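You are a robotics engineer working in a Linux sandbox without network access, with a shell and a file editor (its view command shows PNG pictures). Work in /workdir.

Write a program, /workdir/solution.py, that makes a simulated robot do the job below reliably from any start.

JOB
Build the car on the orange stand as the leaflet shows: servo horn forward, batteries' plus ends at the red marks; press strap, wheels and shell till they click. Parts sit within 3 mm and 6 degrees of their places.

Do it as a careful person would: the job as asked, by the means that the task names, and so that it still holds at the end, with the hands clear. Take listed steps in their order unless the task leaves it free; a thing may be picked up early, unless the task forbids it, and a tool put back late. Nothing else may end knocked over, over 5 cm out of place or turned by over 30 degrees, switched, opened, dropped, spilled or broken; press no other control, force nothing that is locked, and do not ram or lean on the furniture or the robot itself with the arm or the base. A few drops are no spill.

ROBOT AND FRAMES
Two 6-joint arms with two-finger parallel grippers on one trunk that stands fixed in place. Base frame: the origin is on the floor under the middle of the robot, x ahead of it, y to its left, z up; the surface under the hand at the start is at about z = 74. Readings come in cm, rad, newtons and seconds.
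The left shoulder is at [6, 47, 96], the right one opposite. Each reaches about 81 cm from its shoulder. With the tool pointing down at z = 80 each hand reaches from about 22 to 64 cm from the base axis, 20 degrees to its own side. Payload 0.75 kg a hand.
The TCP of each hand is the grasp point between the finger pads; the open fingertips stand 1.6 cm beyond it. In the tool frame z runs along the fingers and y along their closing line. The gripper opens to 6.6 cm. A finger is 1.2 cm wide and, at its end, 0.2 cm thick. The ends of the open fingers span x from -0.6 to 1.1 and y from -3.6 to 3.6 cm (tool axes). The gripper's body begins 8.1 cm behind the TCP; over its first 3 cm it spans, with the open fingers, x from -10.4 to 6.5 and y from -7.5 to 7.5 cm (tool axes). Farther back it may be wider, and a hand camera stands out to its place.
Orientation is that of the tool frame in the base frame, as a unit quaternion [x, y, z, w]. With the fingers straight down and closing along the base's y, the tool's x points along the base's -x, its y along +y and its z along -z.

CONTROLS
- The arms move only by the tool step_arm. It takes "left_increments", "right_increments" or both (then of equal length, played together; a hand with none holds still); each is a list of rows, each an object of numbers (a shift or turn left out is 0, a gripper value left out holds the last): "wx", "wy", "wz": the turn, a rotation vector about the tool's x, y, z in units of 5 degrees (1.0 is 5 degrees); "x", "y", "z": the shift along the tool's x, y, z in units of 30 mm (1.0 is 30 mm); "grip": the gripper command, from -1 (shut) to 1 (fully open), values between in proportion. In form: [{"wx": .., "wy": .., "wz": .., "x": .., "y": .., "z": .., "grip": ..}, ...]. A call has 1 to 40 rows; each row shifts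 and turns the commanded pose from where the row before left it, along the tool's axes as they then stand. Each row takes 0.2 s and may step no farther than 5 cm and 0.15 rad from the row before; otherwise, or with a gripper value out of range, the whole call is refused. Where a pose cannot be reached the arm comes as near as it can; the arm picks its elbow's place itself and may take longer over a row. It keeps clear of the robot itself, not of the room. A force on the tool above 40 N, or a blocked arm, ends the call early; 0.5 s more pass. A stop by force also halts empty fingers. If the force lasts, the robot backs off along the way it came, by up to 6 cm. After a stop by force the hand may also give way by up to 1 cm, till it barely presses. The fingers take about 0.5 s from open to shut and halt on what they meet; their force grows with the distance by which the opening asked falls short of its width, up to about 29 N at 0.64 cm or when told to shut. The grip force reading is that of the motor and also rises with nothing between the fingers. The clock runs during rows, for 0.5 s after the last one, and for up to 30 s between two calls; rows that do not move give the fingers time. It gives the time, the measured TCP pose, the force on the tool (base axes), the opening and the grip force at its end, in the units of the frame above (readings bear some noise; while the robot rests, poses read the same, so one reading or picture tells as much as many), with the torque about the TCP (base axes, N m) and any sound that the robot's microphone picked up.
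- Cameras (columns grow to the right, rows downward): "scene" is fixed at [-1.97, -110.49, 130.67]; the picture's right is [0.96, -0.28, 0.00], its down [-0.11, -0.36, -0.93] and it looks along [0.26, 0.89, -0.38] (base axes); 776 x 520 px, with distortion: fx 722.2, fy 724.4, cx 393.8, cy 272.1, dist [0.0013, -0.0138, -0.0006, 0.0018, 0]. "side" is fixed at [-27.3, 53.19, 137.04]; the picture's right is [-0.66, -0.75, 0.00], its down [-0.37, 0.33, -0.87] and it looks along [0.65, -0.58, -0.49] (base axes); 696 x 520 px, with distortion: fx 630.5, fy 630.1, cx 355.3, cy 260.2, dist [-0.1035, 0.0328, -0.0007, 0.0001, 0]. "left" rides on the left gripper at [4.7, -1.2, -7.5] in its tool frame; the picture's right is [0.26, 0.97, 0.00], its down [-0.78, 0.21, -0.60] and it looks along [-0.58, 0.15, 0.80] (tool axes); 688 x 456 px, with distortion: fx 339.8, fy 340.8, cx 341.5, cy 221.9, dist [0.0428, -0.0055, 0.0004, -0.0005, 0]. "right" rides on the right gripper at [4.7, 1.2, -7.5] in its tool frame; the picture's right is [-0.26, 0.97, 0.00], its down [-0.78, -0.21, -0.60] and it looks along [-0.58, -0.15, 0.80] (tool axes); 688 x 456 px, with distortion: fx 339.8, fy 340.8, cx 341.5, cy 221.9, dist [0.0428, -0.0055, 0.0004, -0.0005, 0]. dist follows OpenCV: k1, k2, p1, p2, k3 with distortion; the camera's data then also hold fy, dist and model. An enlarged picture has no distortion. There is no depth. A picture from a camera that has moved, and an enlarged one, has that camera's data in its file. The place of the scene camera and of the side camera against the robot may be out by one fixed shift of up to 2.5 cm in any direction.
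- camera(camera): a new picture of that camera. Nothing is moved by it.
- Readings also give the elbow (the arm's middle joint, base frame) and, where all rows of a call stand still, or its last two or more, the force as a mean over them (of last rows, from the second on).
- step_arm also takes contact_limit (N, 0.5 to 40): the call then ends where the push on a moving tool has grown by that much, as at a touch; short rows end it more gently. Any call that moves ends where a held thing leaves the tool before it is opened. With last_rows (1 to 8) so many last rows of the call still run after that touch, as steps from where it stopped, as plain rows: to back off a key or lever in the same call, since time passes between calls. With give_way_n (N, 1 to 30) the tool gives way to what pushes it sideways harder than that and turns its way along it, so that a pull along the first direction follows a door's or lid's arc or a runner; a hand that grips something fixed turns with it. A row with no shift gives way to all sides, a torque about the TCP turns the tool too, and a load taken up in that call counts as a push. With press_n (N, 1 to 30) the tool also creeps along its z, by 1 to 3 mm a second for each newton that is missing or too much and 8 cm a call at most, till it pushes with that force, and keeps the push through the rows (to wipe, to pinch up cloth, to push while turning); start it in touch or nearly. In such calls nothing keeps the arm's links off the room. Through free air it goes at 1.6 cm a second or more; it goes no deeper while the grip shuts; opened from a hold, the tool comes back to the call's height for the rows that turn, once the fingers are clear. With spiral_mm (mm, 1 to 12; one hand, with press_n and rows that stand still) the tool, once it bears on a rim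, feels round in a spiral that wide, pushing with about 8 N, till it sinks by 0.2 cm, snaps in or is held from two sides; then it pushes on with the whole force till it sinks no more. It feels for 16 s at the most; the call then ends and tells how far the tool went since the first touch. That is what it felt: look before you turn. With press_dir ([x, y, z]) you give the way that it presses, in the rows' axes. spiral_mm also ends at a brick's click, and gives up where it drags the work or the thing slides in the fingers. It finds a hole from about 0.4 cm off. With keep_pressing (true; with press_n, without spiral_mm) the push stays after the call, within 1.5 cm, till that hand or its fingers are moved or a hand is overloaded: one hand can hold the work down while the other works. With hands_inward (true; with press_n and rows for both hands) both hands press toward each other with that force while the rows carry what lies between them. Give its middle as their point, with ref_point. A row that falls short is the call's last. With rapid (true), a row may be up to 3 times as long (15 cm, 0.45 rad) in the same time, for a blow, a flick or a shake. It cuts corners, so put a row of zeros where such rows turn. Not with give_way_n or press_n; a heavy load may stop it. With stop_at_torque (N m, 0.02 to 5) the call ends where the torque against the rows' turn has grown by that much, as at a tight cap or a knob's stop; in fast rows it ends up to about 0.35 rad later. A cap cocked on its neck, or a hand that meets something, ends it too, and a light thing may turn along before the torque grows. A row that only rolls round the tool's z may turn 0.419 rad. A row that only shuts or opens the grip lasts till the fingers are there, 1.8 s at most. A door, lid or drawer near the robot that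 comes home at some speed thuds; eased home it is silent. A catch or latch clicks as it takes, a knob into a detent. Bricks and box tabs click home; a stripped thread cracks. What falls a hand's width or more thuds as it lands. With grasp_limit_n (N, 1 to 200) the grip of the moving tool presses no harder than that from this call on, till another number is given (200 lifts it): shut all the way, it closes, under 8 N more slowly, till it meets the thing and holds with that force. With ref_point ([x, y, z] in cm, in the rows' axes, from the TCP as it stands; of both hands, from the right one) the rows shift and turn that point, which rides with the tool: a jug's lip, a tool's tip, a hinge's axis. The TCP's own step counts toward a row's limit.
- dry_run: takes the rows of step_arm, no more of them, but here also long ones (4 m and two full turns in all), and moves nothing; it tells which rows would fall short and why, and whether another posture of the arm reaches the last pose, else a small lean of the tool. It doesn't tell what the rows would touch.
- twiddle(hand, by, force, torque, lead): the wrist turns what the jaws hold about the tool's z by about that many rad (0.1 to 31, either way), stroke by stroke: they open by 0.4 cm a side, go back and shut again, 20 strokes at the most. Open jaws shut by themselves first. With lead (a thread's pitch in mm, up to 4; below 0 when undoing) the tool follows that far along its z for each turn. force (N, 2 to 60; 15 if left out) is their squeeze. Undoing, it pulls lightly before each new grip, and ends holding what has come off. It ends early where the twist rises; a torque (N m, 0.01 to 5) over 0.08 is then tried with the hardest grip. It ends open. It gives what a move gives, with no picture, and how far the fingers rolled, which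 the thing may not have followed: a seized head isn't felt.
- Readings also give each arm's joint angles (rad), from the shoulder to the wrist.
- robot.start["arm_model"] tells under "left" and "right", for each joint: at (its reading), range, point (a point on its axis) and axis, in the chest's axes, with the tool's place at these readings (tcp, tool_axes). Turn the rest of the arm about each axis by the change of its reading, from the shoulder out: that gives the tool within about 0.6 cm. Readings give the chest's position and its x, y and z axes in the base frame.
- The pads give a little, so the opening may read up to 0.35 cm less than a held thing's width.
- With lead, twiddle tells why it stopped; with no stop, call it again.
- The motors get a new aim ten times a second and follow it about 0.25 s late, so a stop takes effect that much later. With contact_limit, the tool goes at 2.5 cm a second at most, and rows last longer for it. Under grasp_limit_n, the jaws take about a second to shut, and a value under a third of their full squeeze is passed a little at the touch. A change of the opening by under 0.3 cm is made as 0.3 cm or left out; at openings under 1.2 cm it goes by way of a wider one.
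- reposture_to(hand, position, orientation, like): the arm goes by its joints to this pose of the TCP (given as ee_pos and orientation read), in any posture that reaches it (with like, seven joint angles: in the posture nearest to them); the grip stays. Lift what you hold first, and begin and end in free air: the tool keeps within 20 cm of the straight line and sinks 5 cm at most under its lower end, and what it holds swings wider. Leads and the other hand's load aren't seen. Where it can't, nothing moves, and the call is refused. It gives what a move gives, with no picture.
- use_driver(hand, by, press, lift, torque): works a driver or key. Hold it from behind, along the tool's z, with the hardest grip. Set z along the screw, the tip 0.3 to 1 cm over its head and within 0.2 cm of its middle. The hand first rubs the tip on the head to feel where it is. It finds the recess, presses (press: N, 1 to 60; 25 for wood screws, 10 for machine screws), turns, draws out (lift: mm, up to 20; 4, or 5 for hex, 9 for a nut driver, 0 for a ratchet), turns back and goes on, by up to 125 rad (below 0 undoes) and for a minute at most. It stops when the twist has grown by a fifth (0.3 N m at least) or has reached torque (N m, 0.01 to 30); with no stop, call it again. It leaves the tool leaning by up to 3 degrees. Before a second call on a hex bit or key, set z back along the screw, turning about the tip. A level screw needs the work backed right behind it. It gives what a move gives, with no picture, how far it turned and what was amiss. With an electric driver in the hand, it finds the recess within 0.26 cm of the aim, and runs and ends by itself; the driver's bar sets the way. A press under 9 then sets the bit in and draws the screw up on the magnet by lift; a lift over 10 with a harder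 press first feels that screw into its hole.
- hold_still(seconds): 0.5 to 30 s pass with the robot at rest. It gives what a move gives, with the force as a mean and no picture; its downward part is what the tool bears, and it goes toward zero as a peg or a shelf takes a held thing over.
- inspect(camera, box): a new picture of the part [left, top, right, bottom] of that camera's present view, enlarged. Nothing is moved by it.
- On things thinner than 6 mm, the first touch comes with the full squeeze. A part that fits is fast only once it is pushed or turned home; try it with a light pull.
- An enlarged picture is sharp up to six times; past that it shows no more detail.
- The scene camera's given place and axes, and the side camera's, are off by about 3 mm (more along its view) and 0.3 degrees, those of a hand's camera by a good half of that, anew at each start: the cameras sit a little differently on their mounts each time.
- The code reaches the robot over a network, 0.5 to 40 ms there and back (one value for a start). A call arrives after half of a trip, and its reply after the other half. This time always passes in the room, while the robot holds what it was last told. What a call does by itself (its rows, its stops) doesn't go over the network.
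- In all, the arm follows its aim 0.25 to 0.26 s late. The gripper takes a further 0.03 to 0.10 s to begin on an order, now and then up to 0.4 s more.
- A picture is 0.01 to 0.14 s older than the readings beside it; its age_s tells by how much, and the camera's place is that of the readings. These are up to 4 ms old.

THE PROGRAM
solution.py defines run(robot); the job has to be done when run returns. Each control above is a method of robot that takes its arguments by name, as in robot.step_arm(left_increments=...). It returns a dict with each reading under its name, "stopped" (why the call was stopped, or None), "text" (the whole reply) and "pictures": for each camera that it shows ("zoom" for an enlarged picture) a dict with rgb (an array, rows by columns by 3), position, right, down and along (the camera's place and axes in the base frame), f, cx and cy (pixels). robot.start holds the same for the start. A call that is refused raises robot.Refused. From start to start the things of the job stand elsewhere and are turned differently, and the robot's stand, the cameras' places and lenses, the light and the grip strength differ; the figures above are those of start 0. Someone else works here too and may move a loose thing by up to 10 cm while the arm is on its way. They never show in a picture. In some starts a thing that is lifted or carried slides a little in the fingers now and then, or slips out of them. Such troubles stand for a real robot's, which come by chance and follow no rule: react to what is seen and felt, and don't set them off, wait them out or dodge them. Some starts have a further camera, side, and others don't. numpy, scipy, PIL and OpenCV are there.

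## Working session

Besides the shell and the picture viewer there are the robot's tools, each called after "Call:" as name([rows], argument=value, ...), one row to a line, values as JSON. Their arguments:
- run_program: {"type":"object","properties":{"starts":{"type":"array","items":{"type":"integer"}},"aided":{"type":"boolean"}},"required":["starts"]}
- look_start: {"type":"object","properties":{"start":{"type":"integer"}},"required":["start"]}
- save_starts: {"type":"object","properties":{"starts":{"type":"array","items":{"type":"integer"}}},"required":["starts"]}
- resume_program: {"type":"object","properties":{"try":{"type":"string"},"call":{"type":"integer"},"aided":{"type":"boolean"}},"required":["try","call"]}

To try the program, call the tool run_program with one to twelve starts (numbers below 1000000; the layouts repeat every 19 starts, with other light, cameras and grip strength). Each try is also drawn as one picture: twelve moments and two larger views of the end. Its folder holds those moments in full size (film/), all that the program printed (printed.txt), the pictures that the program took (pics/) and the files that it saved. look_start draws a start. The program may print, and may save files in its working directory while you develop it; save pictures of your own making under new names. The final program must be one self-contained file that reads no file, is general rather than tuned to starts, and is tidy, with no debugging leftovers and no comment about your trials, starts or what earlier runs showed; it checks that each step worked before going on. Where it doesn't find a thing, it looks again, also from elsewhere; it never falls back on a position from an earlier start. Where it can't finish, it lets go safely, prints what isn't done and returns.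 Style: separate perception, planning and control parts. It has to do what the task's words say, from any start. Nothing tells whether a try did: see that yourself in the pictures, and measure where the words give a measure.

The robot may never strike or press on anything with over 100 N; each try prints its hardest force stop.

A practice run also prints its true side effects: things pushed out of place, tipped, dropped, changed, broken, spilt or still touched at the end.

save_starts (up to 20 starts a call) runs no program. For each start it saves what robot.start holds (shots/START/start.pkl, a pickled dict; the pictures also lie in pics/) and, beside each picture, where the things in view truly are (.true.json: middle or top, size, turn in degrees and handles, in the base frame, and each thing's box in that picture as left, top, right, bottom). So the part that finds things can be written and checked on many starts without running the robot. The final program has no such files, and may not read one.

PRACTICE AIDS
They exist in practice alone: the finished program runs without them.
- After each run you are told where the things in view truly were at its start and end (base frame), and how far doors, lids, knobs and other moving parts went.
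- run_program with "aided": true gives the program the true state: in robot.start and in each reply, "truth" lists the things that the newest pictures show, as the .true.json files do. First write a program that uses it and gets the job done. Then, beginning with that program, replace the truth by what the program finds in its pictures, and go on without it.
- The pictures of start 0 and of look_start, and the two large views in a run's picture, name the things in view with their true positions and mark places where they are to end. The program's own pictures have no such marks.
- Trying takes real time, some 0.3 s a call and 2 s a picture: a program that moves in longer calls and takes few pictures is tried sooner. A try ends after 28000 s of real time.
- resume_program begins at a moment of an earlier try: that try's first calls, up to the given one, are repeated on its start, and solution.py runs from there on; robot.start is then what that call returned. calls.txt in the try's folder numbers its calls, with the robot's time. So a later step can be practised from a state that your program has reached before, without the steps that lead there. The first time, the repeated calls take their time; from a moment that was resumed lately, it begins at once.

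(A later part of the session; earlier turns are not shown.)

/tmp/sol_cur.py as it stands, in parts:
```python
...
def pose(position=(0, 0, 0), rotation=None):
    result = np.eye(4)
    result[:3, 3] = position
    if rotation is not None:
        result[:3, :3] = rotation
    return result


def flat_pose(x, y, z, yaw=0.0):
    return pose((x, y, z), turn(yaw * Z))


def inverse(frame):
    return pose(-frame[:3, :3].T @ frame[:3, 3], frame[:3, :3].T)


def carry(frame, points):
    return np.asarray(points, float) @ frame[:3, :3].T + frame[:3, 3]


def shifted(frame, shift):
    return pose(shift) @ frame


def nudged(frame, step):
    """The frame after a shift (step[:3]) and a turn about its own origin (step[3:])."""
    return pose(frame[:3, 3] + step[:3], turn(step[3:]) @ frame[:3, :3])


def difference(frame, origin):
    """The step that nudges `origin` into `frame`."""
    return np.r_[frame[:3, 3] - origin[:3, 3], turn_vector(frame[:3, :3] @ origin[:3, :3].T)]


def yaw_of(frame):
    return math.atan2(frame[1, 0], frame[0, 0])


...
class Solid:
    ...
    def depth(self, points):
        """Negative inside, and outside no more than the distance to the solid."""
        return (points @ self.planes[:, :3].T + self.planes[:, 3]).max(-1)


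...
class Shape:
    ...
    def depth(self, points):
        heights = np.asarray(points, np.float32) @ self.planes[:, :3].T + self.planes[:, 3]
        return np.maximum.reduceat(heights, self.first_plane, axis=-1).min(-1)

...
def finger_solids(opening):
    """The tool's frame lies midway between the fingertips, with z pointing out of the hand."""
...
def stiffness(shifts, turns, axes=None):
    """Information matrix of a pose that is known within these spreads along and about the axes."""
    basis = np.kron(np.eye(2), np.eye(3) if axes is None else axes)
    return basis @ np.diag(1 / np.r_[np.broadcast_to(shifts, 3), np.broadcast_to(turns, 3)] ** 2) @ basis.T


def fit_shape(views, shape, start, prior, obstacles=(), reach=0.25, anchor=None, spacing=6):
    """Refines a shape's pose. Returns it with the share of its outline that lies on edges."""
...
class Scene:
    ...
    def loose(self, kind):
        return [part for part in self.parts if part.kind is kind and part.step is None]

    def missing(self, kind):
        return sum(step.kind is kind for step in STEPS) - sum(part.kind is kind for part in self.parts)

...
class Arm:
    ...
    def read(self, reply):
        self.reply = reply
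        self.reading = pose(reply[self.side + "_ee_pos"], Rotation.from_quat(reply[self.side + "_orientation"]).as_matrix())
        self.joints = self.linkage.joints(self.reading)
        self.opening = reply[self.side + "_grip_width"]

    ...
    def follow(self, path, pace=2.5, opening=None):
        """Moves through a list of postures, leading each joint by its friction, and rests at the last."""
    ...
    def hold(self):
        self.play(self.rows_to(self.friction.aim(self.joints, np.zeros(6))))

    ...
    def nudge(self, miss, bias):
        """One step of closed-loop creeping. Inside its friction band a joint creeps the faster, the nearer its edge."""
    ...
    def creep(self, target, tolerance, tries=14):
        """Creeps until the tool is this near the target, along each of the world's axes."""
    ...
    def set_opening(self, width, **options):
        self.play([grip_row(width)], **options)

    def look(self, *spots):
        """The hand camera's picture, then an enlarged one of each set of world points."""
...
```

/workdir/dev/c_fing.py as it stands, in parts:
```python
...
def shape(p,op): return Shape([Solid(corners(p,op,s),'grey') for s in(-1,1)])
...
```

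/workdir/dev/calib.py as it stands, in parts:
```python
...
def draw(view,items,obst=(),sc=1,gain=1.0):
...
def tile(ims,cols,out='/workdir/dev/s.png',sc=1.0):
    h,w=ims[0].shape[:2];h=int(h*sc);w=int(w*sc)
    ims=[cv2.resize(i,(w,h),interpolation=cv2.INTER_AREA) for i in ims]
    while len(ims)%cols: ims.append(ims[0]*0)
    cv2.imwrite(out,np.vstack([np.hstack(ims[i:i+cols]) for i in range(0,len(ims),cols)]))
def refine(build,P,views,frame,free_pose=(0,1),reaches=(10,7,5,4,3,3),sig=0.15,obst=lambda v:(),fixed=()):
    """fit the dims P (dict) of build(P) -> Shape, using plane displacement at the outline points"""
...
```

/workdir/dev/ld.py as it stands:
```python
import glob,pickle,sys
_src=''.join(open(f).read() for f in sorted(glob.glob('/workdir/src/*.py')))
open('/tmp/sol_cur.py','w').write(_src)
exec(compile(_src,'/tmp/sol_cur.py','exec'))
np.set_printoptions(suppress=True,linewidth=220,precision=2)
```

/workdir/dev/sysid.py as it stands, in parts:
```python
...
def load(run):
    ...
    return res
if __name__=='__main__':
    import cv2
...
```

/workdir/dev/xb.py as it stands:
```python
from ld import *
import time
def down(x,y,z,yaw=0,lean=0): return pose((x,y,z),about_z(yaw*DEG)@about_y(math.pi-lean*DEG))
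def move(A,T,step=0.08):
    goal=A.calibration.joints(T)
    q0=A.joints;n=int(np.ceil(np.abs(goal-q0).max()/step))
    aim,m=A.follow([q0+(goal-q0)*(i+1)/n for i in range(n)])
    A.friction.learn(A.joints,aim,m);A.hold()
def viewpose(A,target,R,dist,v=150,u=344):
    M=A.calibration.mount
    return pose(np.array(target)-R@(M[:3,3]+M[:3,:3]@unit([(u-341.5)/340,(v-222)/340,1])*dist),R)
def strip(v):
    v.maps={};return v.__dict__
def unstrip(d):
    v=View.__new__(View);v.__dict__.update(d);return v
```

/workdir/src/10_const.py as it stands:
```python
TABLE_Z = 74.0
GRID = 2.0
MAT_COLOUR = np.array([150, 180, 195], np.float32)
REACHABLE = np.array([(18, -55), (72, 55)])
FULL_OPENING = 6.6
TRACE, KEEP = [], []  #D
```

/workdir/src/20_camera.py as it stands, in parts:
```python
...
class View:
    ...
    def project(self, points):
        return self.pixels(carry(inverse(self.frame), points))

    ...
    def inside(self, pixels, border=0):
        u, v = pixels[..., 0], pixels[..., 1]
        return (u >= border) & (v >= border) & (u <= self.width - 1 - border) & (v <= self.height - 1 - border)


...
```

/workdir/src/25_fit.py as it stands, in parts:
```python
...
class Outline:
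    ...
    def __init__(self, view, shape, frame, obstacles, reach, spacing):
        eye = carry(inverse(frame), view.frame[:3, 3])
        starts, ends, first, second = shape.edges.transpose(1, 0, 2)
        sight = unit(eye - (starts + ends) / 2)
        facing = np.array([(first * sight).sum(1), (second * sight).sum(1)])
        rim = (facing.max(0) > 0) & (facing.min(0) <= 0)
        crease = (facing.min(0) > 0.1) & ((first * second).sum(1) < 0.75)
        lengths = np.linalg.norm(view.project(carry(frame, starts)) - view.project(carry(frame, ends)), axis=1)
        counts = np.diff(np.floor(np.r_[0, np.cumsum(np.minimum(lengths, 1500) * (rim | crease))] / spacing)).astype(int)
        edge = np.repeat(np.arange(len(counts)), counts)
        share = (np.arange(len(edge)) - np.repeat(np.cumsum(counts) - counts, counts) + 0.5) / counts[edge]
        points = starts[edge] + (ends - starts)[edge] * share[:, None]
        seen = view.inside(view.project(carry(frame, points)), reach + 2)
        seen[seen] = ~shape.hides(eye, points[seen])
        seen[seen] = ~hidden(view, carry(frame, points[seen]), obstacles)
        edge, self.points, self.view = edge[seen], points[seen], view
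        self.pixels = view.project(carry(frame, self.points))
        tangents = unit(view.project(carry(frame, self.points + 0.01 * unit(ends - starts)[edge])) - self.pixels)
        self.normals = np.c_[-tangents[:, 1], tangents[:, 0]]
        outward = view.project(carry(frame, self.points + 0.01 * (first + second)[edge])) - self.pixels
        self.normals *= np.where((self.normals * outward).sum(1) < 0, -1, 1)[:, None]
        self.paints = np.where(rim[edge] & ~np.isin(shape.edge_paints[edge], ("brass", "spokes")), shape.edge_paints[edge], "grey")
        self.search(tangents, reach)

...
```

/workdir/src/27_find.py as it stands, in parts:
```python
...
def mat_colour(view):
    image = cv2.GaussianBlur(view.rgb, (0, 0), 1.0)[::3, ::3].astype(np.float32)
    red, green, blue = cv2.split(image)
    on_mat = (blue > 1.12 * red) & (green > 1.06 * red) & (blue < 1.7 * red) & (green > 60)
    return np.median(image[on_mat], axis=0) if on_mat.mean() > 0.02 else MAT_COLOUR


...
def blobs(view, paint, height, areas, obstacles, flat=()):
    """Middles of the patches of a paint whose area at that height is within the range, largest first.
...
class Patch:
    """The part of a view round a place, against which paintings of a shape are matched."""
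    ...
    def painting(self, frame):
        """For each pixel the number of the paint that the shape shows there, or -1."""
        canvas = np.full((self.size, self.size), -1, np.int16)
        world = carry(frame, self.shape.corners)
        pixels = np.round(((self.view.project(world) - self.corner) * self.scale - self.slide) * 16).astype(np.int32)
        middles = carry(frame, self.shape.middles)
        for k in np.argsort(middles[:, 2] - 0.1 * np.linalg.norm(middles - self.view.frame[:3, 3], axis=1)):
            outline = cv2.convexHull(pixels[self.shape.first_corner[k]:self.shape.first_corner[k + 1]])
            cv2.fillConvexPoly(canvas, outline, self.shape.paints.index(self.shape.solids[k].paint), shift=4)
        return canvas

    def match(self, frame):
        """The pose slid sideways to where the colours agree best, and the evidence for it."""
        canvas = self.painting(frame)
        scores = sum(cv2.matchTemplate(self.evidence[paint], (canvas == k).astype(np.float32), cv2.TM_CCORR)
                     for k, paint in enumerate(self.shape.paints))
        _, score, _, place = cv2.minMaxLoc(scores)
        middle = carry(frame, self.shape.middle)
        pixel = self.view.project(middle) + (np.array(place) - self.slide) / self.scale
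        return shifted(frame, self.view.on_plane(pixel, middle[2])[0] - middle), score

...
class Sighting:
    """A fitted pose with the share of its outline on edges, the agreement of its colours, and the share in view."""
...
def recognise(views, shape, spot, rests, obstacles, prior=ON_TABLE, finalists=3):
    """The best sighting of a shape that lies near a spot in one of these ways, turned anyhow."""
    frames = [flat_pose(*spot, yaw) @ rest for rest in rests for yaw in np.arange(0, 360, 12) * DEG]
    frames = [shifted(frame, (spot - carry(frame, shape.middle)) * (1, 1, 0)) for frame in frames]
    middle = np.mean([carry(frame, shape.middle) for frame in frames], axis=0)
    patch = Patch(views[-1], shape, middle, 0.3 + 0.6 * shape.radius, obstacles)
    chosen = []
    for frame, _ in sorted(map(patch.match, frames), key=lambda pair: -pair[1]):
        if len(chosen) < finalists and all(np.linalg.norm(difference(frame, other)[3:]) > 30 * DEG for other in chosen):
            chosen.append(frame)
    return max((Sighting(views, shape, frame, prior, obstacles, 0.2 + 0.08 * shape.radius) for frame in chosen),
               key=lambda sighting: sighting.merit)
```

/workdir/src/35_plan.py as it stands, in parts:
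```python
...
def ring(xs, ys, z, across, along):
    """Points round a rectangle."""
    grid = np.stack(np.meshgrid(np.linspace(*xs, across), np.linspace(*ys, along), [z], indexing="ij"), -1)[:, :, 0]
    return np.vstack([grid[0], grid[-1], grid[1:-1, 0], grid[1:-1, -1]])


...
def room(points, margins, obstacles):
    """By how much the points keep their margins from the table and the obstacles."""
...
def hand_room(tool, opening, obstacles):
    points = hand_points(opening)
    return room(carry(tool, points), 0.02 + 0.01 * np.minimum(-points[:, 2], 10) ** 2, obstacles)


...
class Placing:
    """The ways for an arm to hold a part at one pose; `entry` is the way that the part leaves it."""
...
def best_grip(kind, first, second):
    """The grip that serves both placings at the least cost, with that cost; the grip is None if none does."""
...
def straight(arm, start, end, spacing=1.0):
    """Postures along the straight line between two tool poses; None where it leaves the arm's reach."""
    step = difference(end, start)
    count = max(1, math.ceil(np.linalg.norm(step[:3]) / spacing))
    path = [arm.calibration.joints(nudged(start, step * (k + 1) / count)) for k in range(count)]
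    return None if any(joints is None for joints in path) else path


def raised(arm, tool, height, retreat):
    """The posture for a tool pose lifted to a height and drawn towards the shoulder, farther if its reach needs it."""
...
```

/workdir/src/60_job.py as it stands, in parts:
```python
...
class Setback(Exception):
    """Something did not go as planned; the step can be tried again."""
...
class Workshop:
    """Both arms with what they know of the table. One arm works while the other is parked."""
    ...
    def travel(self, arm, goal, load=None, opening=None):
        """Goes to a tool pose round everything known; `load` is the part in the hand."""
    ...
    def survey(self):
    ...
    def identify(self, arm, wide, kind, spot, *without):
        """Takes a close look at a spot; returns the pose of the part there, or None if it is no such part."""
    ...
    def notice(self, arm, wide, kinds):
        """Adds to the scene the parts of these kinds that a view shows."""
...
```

View /workdir/dev/s.png

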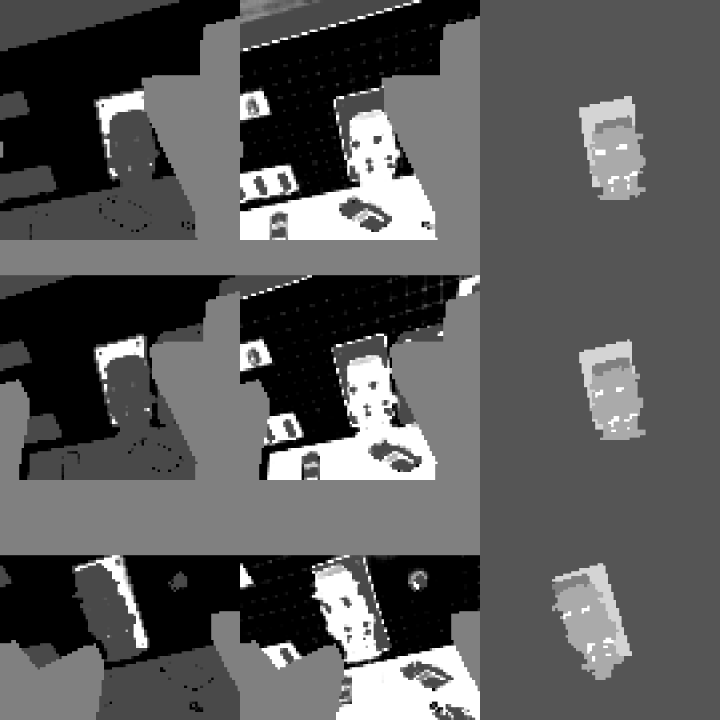

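```bash
cd /workdir; python - <<'E'
s=open('src/27_find.py').read()
s=s.replace('''        world = carry(frame, self.shape.corners)
        pixels = np.round(((self.view.project(world) - self.corner) * self.scale - self.slide) * 16).astype(np.int32)
''','''        offsets = self.view.project(carry(frame, self.shape.corners)) - self.view.project(carry(frame, self.shape.middle))
        pixels = np.round((offsets * self.scale + self.size / 2) * 16).astype(np.int32)
''')
s=s.replace('''        pixel = self.view.project(middle) + (np.array(place) - self.slide) / self.scale
''','''        pixel = self.corner + (np.array(place) + self.size / 2) / self.scale
''')
i=s.index('    patch = Patch(views[-1], shape, middle, 0.3')
s=s[:i]+'''    patch = Patch(views[-1], shape, middle, 0.2 + 0.9 * shape.radius, obstacles)
    chosen = []
    for frame, _ in sorted((patch.match(patch.match(frame)[0]) for frame in frames), key=lambda pair: -pair[1]):
        if len(chosen) < finalists and all(np.linalg.norm(difference(frame, other)[3:]) > 30 * DEG for other in chosen):
            turned = (patch.match(nudged(frame, np.r_[0, 0, 0, 0, 0, yaw * DEG])) for yaw in (0, -3, 3, -6, 6))
            chosen.append(max(turned, key=lambda pair: pair[1])[0])
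    return max((Sighting(views, shape, frame, prior, obstacles, 0.2 + 0.08 * shape.radius) for frame in chosen),
               key=lambda sighting: sighting.merit)


'''
open('src/27_find.py','w').write(s)
E
cat > dev/o6.py <<'E'
from calib import *
from xb import unstrip
import time
for st in (1,2,7,9,14,25):
    O,rv,lv,rm,lm=pickle.load(open(f'../runs/014_start{st}/over.pkl','rb'));txt=[];t=time.time()
    for idx in (0,1,4,5,10,11):
        side,j,vv=O[idx];v=unstrip(vv[0]);v.mat=mat_colour(v)
        M=inverse(FINGERTIPS)@(rm if side=='right' else lm)
        v.hand=[(Shape(finger_solids(6.59),-0.25),v.frame@inverse(M))]
        for b in blobs(v,'orange',74.5,(6,200),[])[:1]:
            s=recognise([v],STAND,b*(1,1,0)+74*Z,[pose(5.25*Z)],[],finalists=4);txt.append('%s %.0f %.2f %.2f %.2f'%(np.round(s.frame[:2,3],1),yaw_of(s.frame)/DEG,s.edges,s.colours,s.visible))
    print(st,round(time.time()-t),' | '.join(txt))
E
cd dev; python o6.py
```

```text
1 1 [ 53.2 -15. ] -0 0.85 0.68 0.95 | [ 53.2 -15. ] -0 0.85 0.68 1.00 | [ 53.2 -15. ] 0 0.89 0.70 0.88 | [ 55.2 -15. ] -1 0.86 0.68 1.00
2 2 [49.2 -5. ] 0 0.89 0.67 0.82 | [49.2 -5. ] -0 0.88 0.67 1.00 | [49.2 -5.1] -1 0.88 0.70 0.71 | [49.2 -5.2] -1 0.86 0.64 0.10 | [49.2 -5. ] -0 0.83 0.66 1.00
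7 2 [37.2  1. ] -0 0.88 0.58 0.70 | [39.2  1. ] -1 0.82 0.68 0.38 | [37.2  1. ] 0 0.88 0.68 0.44 | [37.2  1. ] 0 0.91 0.64 0.78 | [39.2  1. ] -0 0.84 0.64 0.61 | [39.2  1. ] -0 0.89 0.67 0.93
9 2 [37.2  1. ] 0 0.82 0.71 0.55 | [39.2  1. ] -1 0.78 0.74 0.40 | [37.2  1. ] 0 0.83 0.67 0.44 | [37.2  1. ] 0 0.88 0.64 0.83 | [39.2  1. ] -0 0.82 0.65 0.62 | [39.2  1. ] -0 0.88 0.67 0.88
14 2 [49.7 -6.3] 2 0.74 0.63 0.52 | [49.2 -5. ] 0 0.82 0.63 1.00 | [49.2 -5.1] -1 0.82 0.66 0.70 | [49.2 -5.1] -1 0.90 0.67 0.11 | [49.2 -5. ] -0 0.91 0.71 1.00
25 2 [ 38.8 -15. ] 4 0.89 0.78 0.04 | [ 39.1 -15. ] -2 0.83 0.79 0.20 | [ 39.2 -15. ] -0 0.86 0.66 0.99 | [ 39.2 -15. ] 0 0.91 0.66 0.88 | [ 39.2 -14.9] -0 0.86 0.64 1.00
```

```bash
cd /workdir; cat >> src/35_plan.py <<'E'
class Move:
    """One arm takes a part from `source` to `target` (poses of the part) with one grip; `step` is None for the mat."""

    def __init__(self, part, grip, first, second, step):
        self.arm, self.part, self.grip, self.step = first.arm, part, grip, step
        self.source, self.target = first.best(grip)[1], second.best(grip)[1]


def lying(arm, part, scene, frame=None):
    return Placing(arm, part.kind, part.frame if frame is None else frame, scene.obstacles(part), spare=0.8)


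def stopovers(scene, part, arms):
    """Free places on the mat, the handiest for these arms first."""
    shape, stand = part.kind.shape, scene.stand[:3, 3]
    spots = [np.array([x, y, TABLE_Z]) for x in np.arange(27, stand[0] + 8, 2.5) for y in stand[1] + np.arange(-30, 32, 2.5)]
    outline = ring((-1, 1), (-1, 1), 0.3, 4, 4) * (min(shape.radius, 4), min(shape.radius, 4), 1)
    spots = [spot for spot in spots if room(spot + np.vstack([outline, 0.3 * Z]), (0, 0, 0)[0], scene.obstacles(part)) > 0.29]
    return sorted(spots, key=lambda spot: sum(max(0, np.linalg.norm((spot - arm.linkage.root[:3, 3])[:2]) - 48) ** 2 for arm in arms))


def plan_move(scene, step, arms, active):
    """The next move for a step: to the seat if one grip serves well, otherwise to a better place on the mat."""
    kind = step.kind
    seat = shifted(scene.stand @ step.seat, kind.drop * Z)
    seats = {arm: Placing(arm, kind, seat, scene.obstacles(), 0.3, scene.stand[:3, :3] @ step.entry, kind.lead) for arm in arms}
    sources = {(arm, part): lying(arm, part, scene) for arm in arms for part in scene.loose(kind)}
    best = np.inf, None
    for (arm, part), source in sources.items():
        cost, grip = best_grip(kind, source, seats[arm])
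        if cost + 0.5 * (arm is not active) < best[0]:
            best = cost + 0.5 * (arm is not active), Move(part, grip, source, seats[arm], step)
    if best[0] < RELAY_COST + 2:
        return best[1]
    setter = min(arms, key=lambda arm: min(grip.cost + seats[arm].best(grip)[0] for grip in kind.grips))
    (fetcher, part), source = min(sources.items(), key=lambda item: min(item[1].best(grip)[0] for grip in kind.grips))
    body = ring(*zip(kind.shape.low[:2], kind.shape.high[:2]), 0, 9, 5)
    tried = 0
    for spot, yaw in itertools.product(stopovers(scene, part, (fetcher, setter)), np.arange(0, 360, 30) * DEG):
        frame = flat_pose(*spot, yaw) @ kind.rests[0]
        if room(carry(frame, body) * (1, 1, 0) + (TABLE_Z + 0.2) * Z, 0, []) < 0 or not clear_of(frame, body, scene.obstacles(part)):
            continue
        onward = best_grip(kind, lying(setter, part, scene, frame), seats[setter])[0] + RELAY_COST
        if onward < best[0]:
            down = lying(fetcher, part, scene, frame)
            cost, grip = best_grip(kind, source, down)
            if onward + 0.5 * cost < best[0]:
                best = onward + 0.5 * cost, Move(part, grip, source, down, None)
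        tried += 1
        if tried > 60 and best[1] is not None:
            break
    return best[1]


def clear_of(frame, body, obstacles):
    points = carry(frame, body) * (1, 1, 0) + (TABLE_Z + 0.2) * Z
    return all(shape.depth(carry(inverse(place), points)).min() > 1.2 for shape, place in obstacles)


E
sed -i 's/^FULL_OPENING = 6.6/FULL_OPENING = 6.6\nRELAY_COST = 2.5/' src/10_const.py
cat >> src/60_job.py <<'E'
    # ---- taking a part

    def check_source(self, move):
        """Looks at the part from just above it. True if it lies near enough to where the move expects it."""
        arm, part, scene = move.arm, move.part, self.scene
        wide = arm.look()[0]
        frame = self.identify(arm, wide, part.kind, carry(part.frame, part.kind.shape.middle), part)
        if frame is None:
            scene.parts.remove(part)
            self.notice(arm, wide, [part.kind])
            return False
        part.frame = frame
        source = min(frame @ part.kind.twins, key=lambda twin: np.linalg.norm(difference(twin, move.source)[3:]))
        change = difference(source, move.source)
        move.source = source
        return np.linalg.norm(change[:3]) < 1.0 and np.linalg.norm(change[3:]) < 12 * DEG

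    def pick(self, move):
        arm, part, grip = move.arm, move.part, move.grip
        self.travel(arm, move.source @ grip.frame @ pose(-3.5 * Z), opening=FULL_OPENING)
        if not self.check_source(move):
            raise Setback(f"the {part.kind.name} is not where it was")
        tool, obstacles = move.source @ grip.frame, self.scene.obstacles(part)
        spare = next((s for s in (1.8, 1.3) if hand_room(tool, grip.width + s + 0.2, obstacles) > 0), 0.8)
        above = tool @ pose(-2.5 * Z)
        self.slide(arm, above, opening=grip.width + spare)
        self.slide(arm, tool @ pose(-0.4 * Z))
        miss = arm.creep(tool, 0.05)
        arm.set_opening(0)
        print("  grasp", miss[:3], "opening", arm.opening, grip.width, arm.reply[arm.side + "_gripper_force"])  #D
        if not -0.45 < arm.opening - grip.width < 0.2:
            arm.set_opening(grip.width + spare)
            self.slide(arm, tool @ pose(-3.5 * Z))
            raise Setback(f"the fingers missed the {part.kind.name}")
        offset = difference(inverse(arm.tool) @ move.source, inverse(grip.frame)) * (1, 0, 1, 0, 1, 0)
        part.held = nudged(inverse(grip.frame), offset)
        self.slide(arm, raised_pose(arm, arm.tool, 2.2))

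    def slide(self, arm, goal, pace=1.0, opening=None):
        path = straight(arm, arm.tool, goal)
        if path is None:
            raise Setback("the hand cannot reach")
        arm.follow(path, pace, opening)

    # ---- putting it down

    def check_hold(self, arm, part, wide):
        """Measures how the part lies in the hand."""
        tool = wide.frame @ inverse(arm.calibration.mount)
        frame = tool @ part.held
        zoom = arm.zoom(wide, carry(frame, 1.5 * part.kind.shape.corners))
        prior = stiffness((0.2, 0.04, 0.1), np.array([1, 8, 1.5]) * DEG, tool[:3, :3])
        seen = Sighting([zoom], part.kind.shape, frame, prior, [], 0.3)
        KEEP.append(("hold", part.kind.name, zoom, seen.frame, frame))  #D
        change = difference(inverse(tool) @ seen.frame, part.held)
        print("  hold", change[:3], change[3:] / DEG, "%.2f %.2f %.2f" % (seen.edges, seen.colours, seen.visible))  #D
        part.held = inverse(tool) @ seen.frame
        part.frame = seen.frame
        return zoom

    def stand_as_seen(self, views):
        """The stand's pose by this arm's present view, which cancels the error in the camera's place."""
        scene = self.scene
        prior = stiffness((0.15, 0.15, 0.03), np.array([0.05, 0.05, 0.3]) * DEG)
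        frame, score = fit_shape(views, STAND, scene.stand, prior, [(p.kind.shape, p.frame) for p in scene.parts], 0.15)
        print("  stand", difference(frame, scene.stand)[:3], round(yaw_of(frame) / DEG, 2), round(score, 2))  #D
        return frame if score > 0.4 else scene.stand

    def set_down(self, move):
        arm, part = move.arm, move.part
        tool = move.target @ inverse(part.held)
        self.travel(arm, raised_pose(arm, tool, 2.0), part)
        self.check_hold(arm, part, arm.look()[0])
        tool = move.target @ inverse(part.held)
        self.slide(arm, shifted(tool, 0.4 * Z))
        arm.creep(shifted(tool, 0.03 * Z), np.array([0.3, 0.3, 0.06]))
        part.frame = arm.tool @ part.held
        arm.set_opening(move.grip.width + 0.8)
        self.slide(arm, arm.tool @ pose(-3.0 * Z))

    def bring(self, move):
        """Carries the part to just short of its seat; returns the tool's pose for the seat."""
        arm, part, step = move.arm, move.part, move.step
        entry = self.scene.stand[:3, :3] @ step.entry
        place = inverse(self.scene.stand) @ move.target
        hover = shifted(move.target @ inverse(part.held), (part.kind.lead + 0.45) * entry)
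        self.travel(arm, raised_pose(arm, hover, 1.5), part)
        self.slide(arm, hover)
        wide = arm.look()[0]
        zoom = self.check_hold(arm, part, wide)
        return self.stand_as_seen([wide, zoom]) @ place @ inverse(part.held), entry

    def insert(self, arm, goal, entry, lead):
        """Creeps along the entry line, going on only while the tool is on it. Returns what is left to go."""
        bias, lefts = np.zeros(6), []
        for _ in range(45):
            miss = difference(goal, arm.tool)
            left = -miss[:3] @ entry
            aside = miss[:3] + left * entry
            off = np.linalg.norm(aside)
            print("    ins %.2f" % left, aside, miss[3:] / DEG, arm.reply[arm.side + "_force"]) if VERBOSE else 0  #D
            lefts.append(left if off < 0.08 else np.inf)
            if left < 0.03 or (len(lefts) > 5 and max(lefts[-5:]) - min(lefts[-5:]) < 0.03):
                break
            advance = np.interp(off, (0.035, 0.09), (0.2, 0.0)) if left < lead + 0.2 else min(0.2, left - lead - 0.1)
            arm.nudge(np.r_[aside - min(advance, left + 0.02) * entry, miss[3:]], bias)
        arm.hold()
        print("  insert left %.2f" % left, aside, len(lefts))  #D
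        return left


E
cat >> src/35_plan.py <<'E'
def raised_pose(arm, tool, rise):
    return arm.calibration.tool(raised(arm, tool, tool[2, 3] + rise, 0))


E
sed -i 's/^TRACE, KEEP = .*/TRACE, KEEP, VERBOSE = [], [], False  #D/' src/10_const.py
cat > dev/x1.py <<'E'
from xb import *
import traceback,ld
def dump(W):
    pickle.dump(([(k[0],k[1],{**k[2].__dict__,'maps':{},'hand':[f for s,f in k[2].hand]},*k[3:]) for k in KEEP],TRACE,W.scene.stand),open('keep.pkl','wb'))
def run(robot):
    W=Workshop(robot);t=time.time()
    try:
        W.survey();ld.VERBOSE=True
        for step in STEPS[:1]:
            for k in range(3):
                m=plan_move(W.scene,step,W.arms,W.active);print(step.title,m.arm.side,m.step is not None,m.target[:3,3],round(time.time()-t))
                try: W.pick(m)
                except Setback as e: print(e);continue
                if m.step is None: W.set_down(m);continue
                a=m.arm;goal,entry=W.bring(m)
                W.insert(a,goal,entry,step.kind.lead)
                a.set_opening(m.grip.width+0.4);print(a.reply['text'])
                W.slide(a,a.tool@pose(-3*Z));a.set_opening(6.6)
                m.part.frame=W.scene.stand@step.seat;m.part.step=step
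                v=a.look(carry(m.part.frame,1.5*step.kind.shape.corners))
                s=Sighting(v[1:],step.kind.shape,m.part.frame,stiffness(.2,5*DEG),[(STAND,W.scene.stand)],.3);print('seated',difference(s.frame,m.part.frame)/np.r_[1,1,1,DEG,DEG,DEG],s.edges,s.colours)
                KEEP.append(('seat',step.kind.name,v[1],s.frame))
                break
    except Exception: traceback.print_exc(file=sys.stdout)
    print('time',round(time.time()-t),W.active.reply['t'],'missing',[k.name for k in {s.kind for s in STEPS} if W.scene.missing(k)])
    dump(W)
E
cat > dev/k.py <<'E'
from calib import *
from xb import unstrip
SH=dict(motor=MOTOR,strap=STRAP,servo=SERVO,battery=BATTERY,wheel=WHEEL,shell=SHELL)
def load(run):
    K,T,S=pickle.load(open(glob.glob(f'/workdir/runs/{run}*/keep.pkl')[0],'rb'));out=[]
    for k in K:
        v=unstrip(k[2]);v.hand=[];out.append((k[0],k[1],v,*k[3:]))
    return out,T,S
if __name__=='__main__':
    K,T,S=load(sys.argv[1]);sel=eval('K['+sys.argv[2]+']') if ':' in sys.argv[2] else [k for k in K if k[0] in sys.argv[2] and (len(sys.argv)<4 or k[1] in sys.argv[3])]
    ims=[]
    for k in sel:
        im=draw(k[2],[(SH[k[1]],k[3])],gain=1.3);cv2.putText(im,f'{[id(x) for x in K].index(id(k))} {k[0]} {k[1]}',(5,25),0,0.9,(0,255,255),2);ims.append(im)
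    c=2 if len(ims)<=4 else 3 if len(ims)<=9 else 4
    tile(ims,c,sc={2:.9,3:.7,4:.55}[c])
E
cd dev; python -c "import x1"
```

```text
(no output)
```

Call:
run_program(starts=[17])

```text
start 17: the program ran to its end; ended at 181 s after 120 calls; force stops 0; side effects: none; picture: runs/016_start17/film.png
truly, at the start (base frame, cm): club motor middle [24.2, 6.7, 74.8], turned -21.0 degrees; steering servo middle [41.4, 18.4, 74.9], turned 35.0 degrees; race battery middle [43.5, -14.6, 74.9], turned 90.0 degrees; race battery middle [43.5, -18.8, 74.9], turned 90.0 degrees; race battery middle [43.5, -23.0, 74.9], turned 90.0 degrees; race battery middle [43.5, -27.2, 74.9], turned 90.0 degrees; motor strap middle [32.5, 10.1, 74.6], turned 79.0 degrees; race wheel middle [29.5, -14.7, 75.6], turned 0.0 degrees; race wheel middle [29.5, -19.3, 75.6], turned 0.0 degrees; race wheel middle [29.5, 19.3, 75.6], turned -180.0 degrees; race wheel middle [29.5, 14.7, 75.6], turned -180.0 degrees; blue body shell middle [34.9, 35.1, 75.9], turned -122.0 degrees; model car leaflet middle [55.5, -2.4, 88.3], turned -88.0 degrees
truly, at the end (base frame, cm): club motor middle [42.1, 0.0, 80.1], turned 179.0 degrees; steering servo middle [41.4, 18.4, 74.9], turned 35.0 degrees; race battery middle [43.5, -14.6, 74.9], turned 90.0 degrees; race battery middle [43.5, -18.8, 74.9], turned 90.0 degrees; race battery middle [43.5, -23.0, 74.9], turned 90.0 degrees; race battery middle [43.5, -27.2, 74.9], turned 90.0 degrees; motor strap middle [32.5, 10.1, 74.6], turned 79.0 degrees; race wheel middle [29.5, -14.7, 75.6], turned 0.0 degrees; race wheel middle [29.5, -19.3, 75.6], turned 0.0 degrees; race wheel middle [29.5, 19.3, 75.6], turned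 -180.0 degrees; race wheel middle [29.5, 14.7, 75.6], turned -180.0 degrees; blue body shell middle [34.9, 35.1, 75.9], turned -122.0 degrees; model car leaflet middle [55.5, -2.4, 88.3], turned -88.0 degrees
2 1.0 0.47 0.27 1.00
   see wheel [ 51.13 -46.72  75.23] 116 1.0 0.41 0.10 1.00
   rack (12, 60) [ 60.05 -23.45] -117 0.31 0.29 0.76
   rack (12, 60) [ 61.89 -22.45] 101 0.42 0.44 0.66
   see wheel [ 55.79 -22.87  75.24] 131 1.0 0.14 0.42 0.78
motor right True [40.25  1.01 80.  ] 67
   see motor [23.13  7.6  74.77] 159 1.0 0.70 0.69 1.00
  grasp [-0.07  0.06  0.02] opening 1.85 2.0 32.9
  hold [-0.02  0.01  0.04] [-0.12 -1.59  0.31] 0.71 0.86 0.89
  stand [0.   0.   0.04] -0.05 0.88
    ins 1.31 [ 0.13 -0.03  0.  ] [-0.26  1.47  0.42] [-3.5, -3.4, -0.9]
    ins 1.36 [-0.07 -0.05 -0.  ] [-0.39  1.35  0.39] [-12.6, -19.5, 0.7]
    ins 1.35 [-0.07 -0.05 -0.  ] [-0.39  1.35  0.39] [-3.6, -4.6, 2.1]
    ins 1.32 [-0.07 -0.04 -0.  ] [-0.5   1.24  0.38] [-2.2, -2.5, 2.3]
    ins 1.13 [ 0.03 -0.01  0.  ] [-0.3   0.89  0.52] [-13.5, -20.5, 1.1]
    ins 0.80 [0.01 0.01 0.  ] [-0.07  0.89  0.55] [-7.2, -9.2, 3.0]
    ins 0.61 [ 0.02 -0.   -0.  ] [-0.28  1.01  0.42] [2.0, 4.0, 4.6]
    ins 0.57 [ 0.   -0.03 -0.  ] [-0.39  1.01  0.41] [-1.7, -2.9, 3.7]
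    ins 0.40 [ 0.04 -0.    0.  ] [-0.16  0.9   0.43] [-6.7, -11.1, 2.4]
    ins 0.29 [ 0.03 -0.01 -0.  ] [-0.15  0.9   0.32] [-10.9, -16.9, 2.5]
    ins 0.28 [ 0.02 -0.04 -0.  ] [-0.29  0.79  0.53] [-9.6, -14.8, 3.9]
    ins 0.29 [ 0.02 -0.04 -0.  ] [-0.29  0.65  0.41] [-3.7, -6.1, 5.0]
    ins 0.29 [ 0.01 -0.05 -0.  ] [-0.3   0.65  0.53] [-3.9, -4.8, 4.9]
    ins 0.28 [-0.   -0.05 -0.  ] [-0.3   0.65  0.53] [-2.8, -2.4, 5.4]
  insert left 0.28 [-0.   -0.05 -0.  ] 14
t: 176.9
left_ee_pos: [31.97, 45.09, 98.73]
left_orientation: [-0.03, 1.0, -0.004, 0.005]
left_force: [0.5, -0.3, -0.2]
left_mean force: [0.41, -0.04, -0.1]
left_wrist_torque: [-0.02, 0.02, 0.01]
left_grip_width: 6.6
left_gripper_force: 0.1
left_joint angles: [0.068, -0.3, 0.0, 2.131, 0.009, 1.3, 0.124]
left_elbow: [2.81, 47.21, 126.4]
right_ee_pos: [41.41, 0.47, 81.96]
right_orientation: [0.015, 0.992, 0.006, 0.127]
right_force: [-1.6, -2.4, -1.9]
right_mean force: [0.51, 0.83, -1.63]
right_wrist_torque: [0.14, -0.15, 0.01]
right_grip_width: 2.44
right_gripper_force: 0.0
right_joint angles: [1.0, 0.913, 0.0, 0.939, -0.229, 1.152, 1.107]
right_elbow: [20.8, -24.0, 109.62]
right joints allow a turn about the tool's z of: [1.92, -4.014]
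chest position: [-0.01, 0.02, 95.99]
chest axes: [[1.0, 0.0, 0.0], [0.0, 1.0, 0.0], [0.0, 0.0, 1.0]]
seated [-0.04 -0.01  0.18 -0.44  4.11  0.15] 0.7244670607423579 0.8243139285852413
time 89 180.6 missing ['battery', 'wheel']
```

```bash
cd /workdir/dev; python k.py 016_start17 -3: ; grep -v ins ../runs/016_start17/printed.txt | head -60 | cut -c1-100
```

```text
fingers right [-0.1   0.2  -0.39] 0.97
fingers left [-0.04 -0.06 -0.04] 0.99
stand right [37.21  1.01 79.23] -0.0 0.88 0.69 0.51
stand left [37.16 -0.93 79.25] -0.1 0.88 0.73 0.75
leaflet [ 9.67 -2.67] 2.4
   rack (12, 60) [28.01 17.96] 0 1.00 0.90 0.73
   rack (40, 130) [ 41.99 -20.  ] 0 0.99 0.42 0.91
   see shell [33.46 36.11 74.  ] 148 1.0 0.94 0.58 0.73
   see strap [31.04 11.16 74.64] -11 1.0 0.98 0.88 1.00
   see servo [39.9  19.44 74.85] -55 1.0 0.88 0.71 1.00
   see wheel [27.97 19.46 75.64] -180 1.0 0.37 1.00 1.00
   see wheel [27.36 36.87 75.23] -122 1.0 0.23 0.79 0.14
   see wheel [62.64 20.56 74.49] 156 -0.0 0.08 0.13 1.00
   rack (12, 60) [ 28.01 -16.01] 0 1.00 0.90 0.62
   see wheel [ 27.99 -18.25  75.63] 179 1.0 0.76 0.92 1.00
   see wheel [ 62.75 -28.3   75.24] 73 1.0 0.13 0.14 1.00
   see motor [38.02  0.18 75.  ] -179 0.7 0.50 0.39 0.02
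   see motor [23.12  7.6  74.77] 159 1.0 0.81 0.63 1.00
   see wheel [27.88 15.4  75.63] -170 1.0 0.45 0.95 1.00
   see wheel [ 27.92 -13.64  75.63] 178 1.0 0.60 0.93 1.00
   see wheel [ 47.54 -12.01  75.24] 93 1.0 0.17 0.11 0.59
   see wheel [23.    7.04 75.24] 153 1.0 0.38 0.26 0.35
   see wheel [47.25 -1.58 75.23] 120 1.0 0.35 0.62 0.44
   see wheel [27.96 20.11 74.89] 47 0.0 0.29 0.87 1.00
   see wheel [28.6  35.9  75.24] -31 1.0 0.84 0.76 0.08
   see wheel [35.48 30.84 75.23] 145 1.0 0.31 0.14 0.36
   see wheel [38.79 32.5  74.51] -47 -0.0 0.37 0.50 0.08
   see wheel [62.68 41.56 74.49] -133 -0.0 0.08 0.11 1.00
   rack (12, 60) [ 66.36 -22.69] 106 0.51 0.61 0.90
   see wheel [ 55.97 -44.55  75.24] 82 1.0 0.47 0.27 1.00
   see wheel [ 51.13 -46.72  75.23] 116 1.0 0.41 0.10 1.00
   rack (12, 60) [ 60.05 -23.45] -117 0.31 0.29 0.76
   rack (12, 60) [ 61.89 -22.45] 101 0.42 0.44 0.66
   see wheel [ 55.79 -22.87  75.24] 131 1.0 0.14 0.42 0.78
motor right True [40.25  1.01 80.  ] 67
   see motor [23.13  7.6  74.77] 159 1.0 0.70 0.69 1.00
  grasp [-0.07  0.06  0.02] opening 1.85 2.0 32.9
  hold [-0.02  0.01  0.04] [-0.12 -1.59  0.31] 0.71 0.86 0.89
  stand [0.   0.   0.04] -0.05 0.88
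t: 176.9
left_ee_pos: [31.97, 45.09, 98.73]
left_orientation: [-0.03, 1.0, -0.004, 0.005]
left_force: [0.5, -0.3, -0.2]
left_mean force: [0.41, -0.04, -0.1]
left_wrist_torque: [-0.02, 0.02, 0.01]
left_grip_width: 6.6
left_gripper_force: 0.1
left_joint angles: [0.068, -0.3, 0.0, 2.131, 0.009, 1.3, 0.124]
left_elbow: [2.81, 47.21, 126.4]
right_ee_pos: [41.41, 0.47, 81.96]
right_orientation: [0.015, 0.992, 0.006, 0.127]
right_force: [-1.6, -2.4, -1.9]
right_mean force: [0.51, 0.83, -1.63]
right_wrist_torque: [0.14, -0.15, 0.01]
right_grip_width: 2.44
right_gripper_force: 0.0
right_joint angles: [1.0, 0.913, 0.0, 0.939, -0.229, 1.152, 1.107]
right_elbow: [20.8, -24.0, 109.62]
right joints allow a turn about the tool's z of: [1.92, -4.014]
chest position: [-0.01, 0.02, 95.99]
```

View /workdir/dev/s.png

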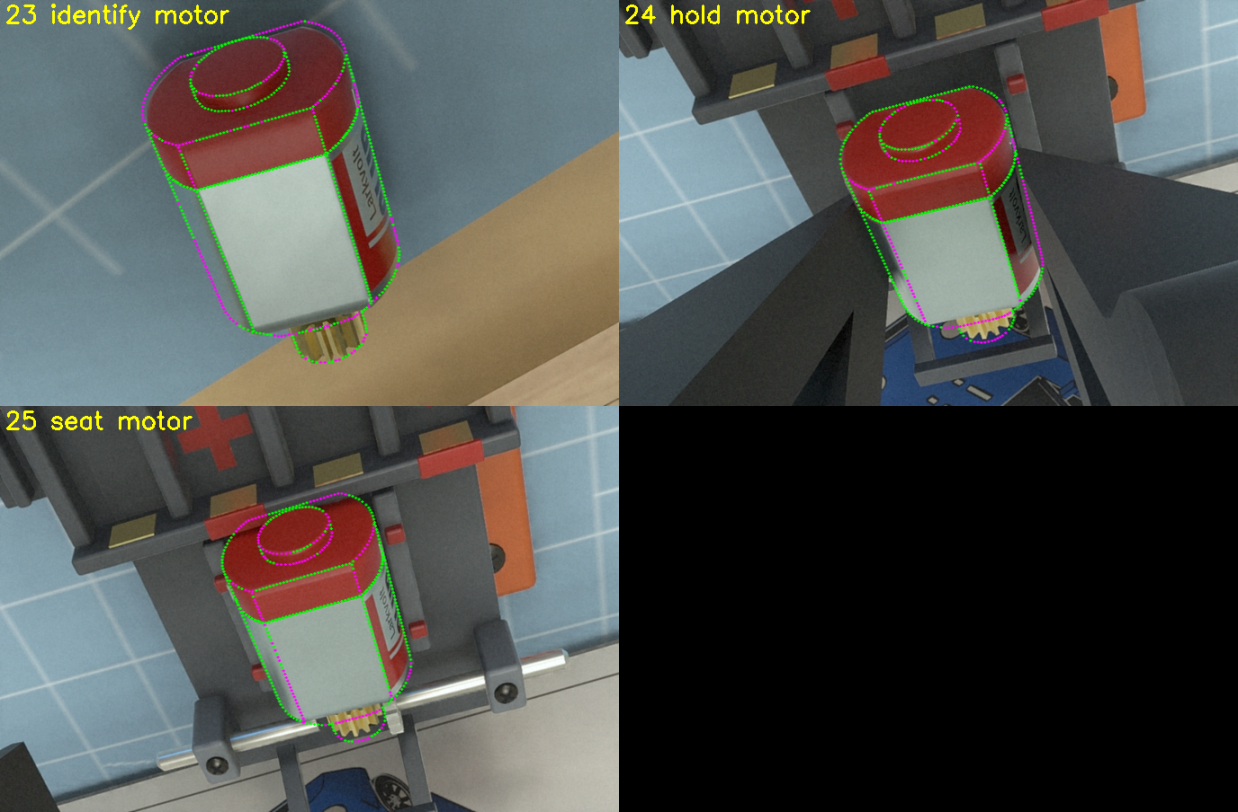

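```bash
cd /workdir/dev; cat > o8.py <<'E'
from k import *
K,T,S=load('016_start17')
ims=[]
for i in (3,6,10,11):
    k=K[i];v=k[2];ims+= [(255*(v.rgb/255.)**(1/1.5)).astype(np.uint8)[:,:,::-1],draw(v,[(WHEEL,k[3])],gain=1.5)]
ims=[i[60:400,150:550] for i in ims]
tile(ims,4,sc=1)
E
python o8.py
```

```text
(no output)
```

View /workdir/dev/s.png

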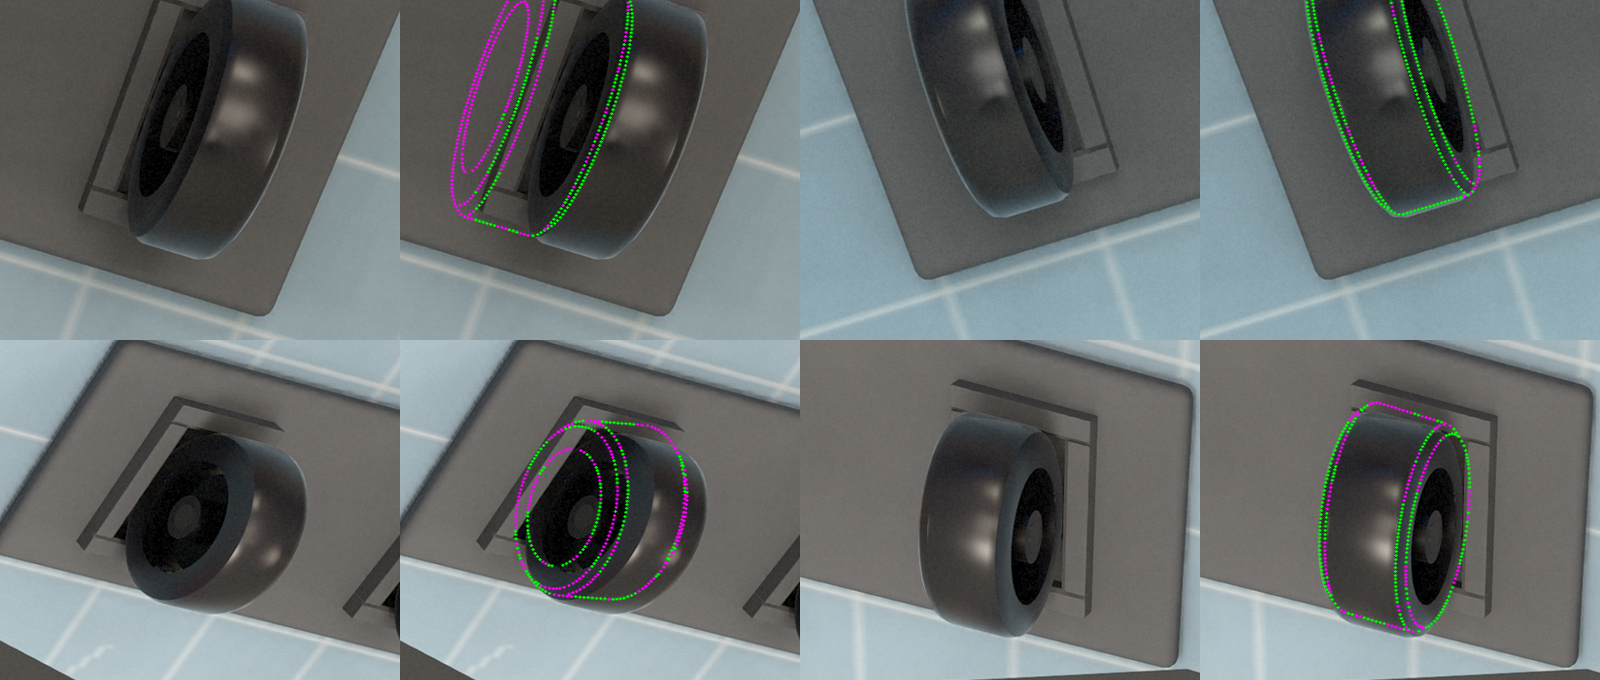

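```bash
cd /workdir/dev; cat > o9.py <<'E'
from k import *
K,T,S0=load('016_start17')
G=lambda P:type('G',(),P)
def wheel(P):
    g=G(P)
    return Shape([rod(1,(0,0),[g.r2,g.r1,g.r,g.r0,g.r,g.r1,g.r2],np.array([-g.w,-g.w1,-g.w2,0,g.w2,g.w1,g.w]),'tyre'),rod(1,(0,0),g.rr,(-g.w-.005,g.w+.005),'spokes'),rod(1,(0,0),g.hr,(-g.w-.01,-.3),'spokes',sides=16)])
P=dict(r2=.85,r1=1.16,r=1.225,r0=1.245,w=.5,w1=.44,w2=.37,rr=.83,hr=.28)
sets=[([K[3][2],K[10][2]],flat_pose(28.01,20.27,75.63,0)),([K[6][2]],flat_pose(28.01,-18.31,75.63,math.pi)),([K[11][2]],flat_pose(28.01,-13.71,75.63,math.pi))]
sets[0]=([K[3][2]],sets[0][1]);sets.insert(1,([K[10][2]],flat_pose(28.01,15.67,75.63,0)))
V=[vs(t)[i] for t,i in [('wh_top',1),('wh_top',2),('wh_side',1),('wh_side',2),('wh_in',1),('wh_in',2)]]
sets+=[(V,flat_pose(30.0,-26+s*2.3,75.63,math.pi)) for s in (-1,1)]
ims=[]
for V,F in sets:
    if len(V)>1: P2,F=refine(wheel,P,V,F,free_pose=(0,1,2,5),reaches=(10,8,6,5,4,3,3),sig=.03)
    fr,sc=fit_shape(V,wheel(P),F,stiffness((.1,.15,.03),(2*DEG,2*DEG,3*DEG)),reach=.2);print(difference(fr,F),sc)
    for v in V:
        c=v.project(fr[:3,3]).astype(int)
        if v.inside(c,100): ims.append(np.pad(draw(v,[(wheel(P),fr)],gain=1.7),((200,200),(200,200),(0,0)))[c[1]+20:c[1]+380,c[0]+20:c[0]+380])
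tile(ims,5,sc=.9)
E
sed -i 's/("brass", "spokes")/("brass", "spokes", "tyre")/' ../src/25_fit.py; python o9.py
```

```text
[-0.02  0.07 -0.   -0.02 -0.    0.01] 0.8650277238851776
[ 0.02  0.08 -0.   -0.   -0.   -0.  ] 0.8283210069061917
[ 0.01 -0.02 -0.   -0.02  0.    0.  ] 0.9132089524846516
[ 0.01  0.01 -0.   -0.01 -0.   -0.  ] 0.8690687123317964
score 0.314 [ 30.   -28.29  75.62] yaw -179.91 {'r2': 0.854, 'r1': 1.15, 'r': 1.228, 'r0': 1.244, 'w': 0.497, 'w1': 0.431, 'w2': 0.363, 'rr': 0.827, 'hr': 0.281}
[ 0.  0. -0.  0. -0. -0.] 0.9082902929719948
score 0.282 [ 30.01 -23.72  75.6 ] yaw 179.76 {'r2': 0.867, 'r1': 1.195, 'r': 1.219, 'r0': 1.252, 'w': 0.481, 'w1': 0.408, 'w2': 0.361, 'rr': 0.84, 'hr': 0.27}
[-0.01 -0.    0.01  0.02 -0.01  0.  ] 0.8380938131988975
```

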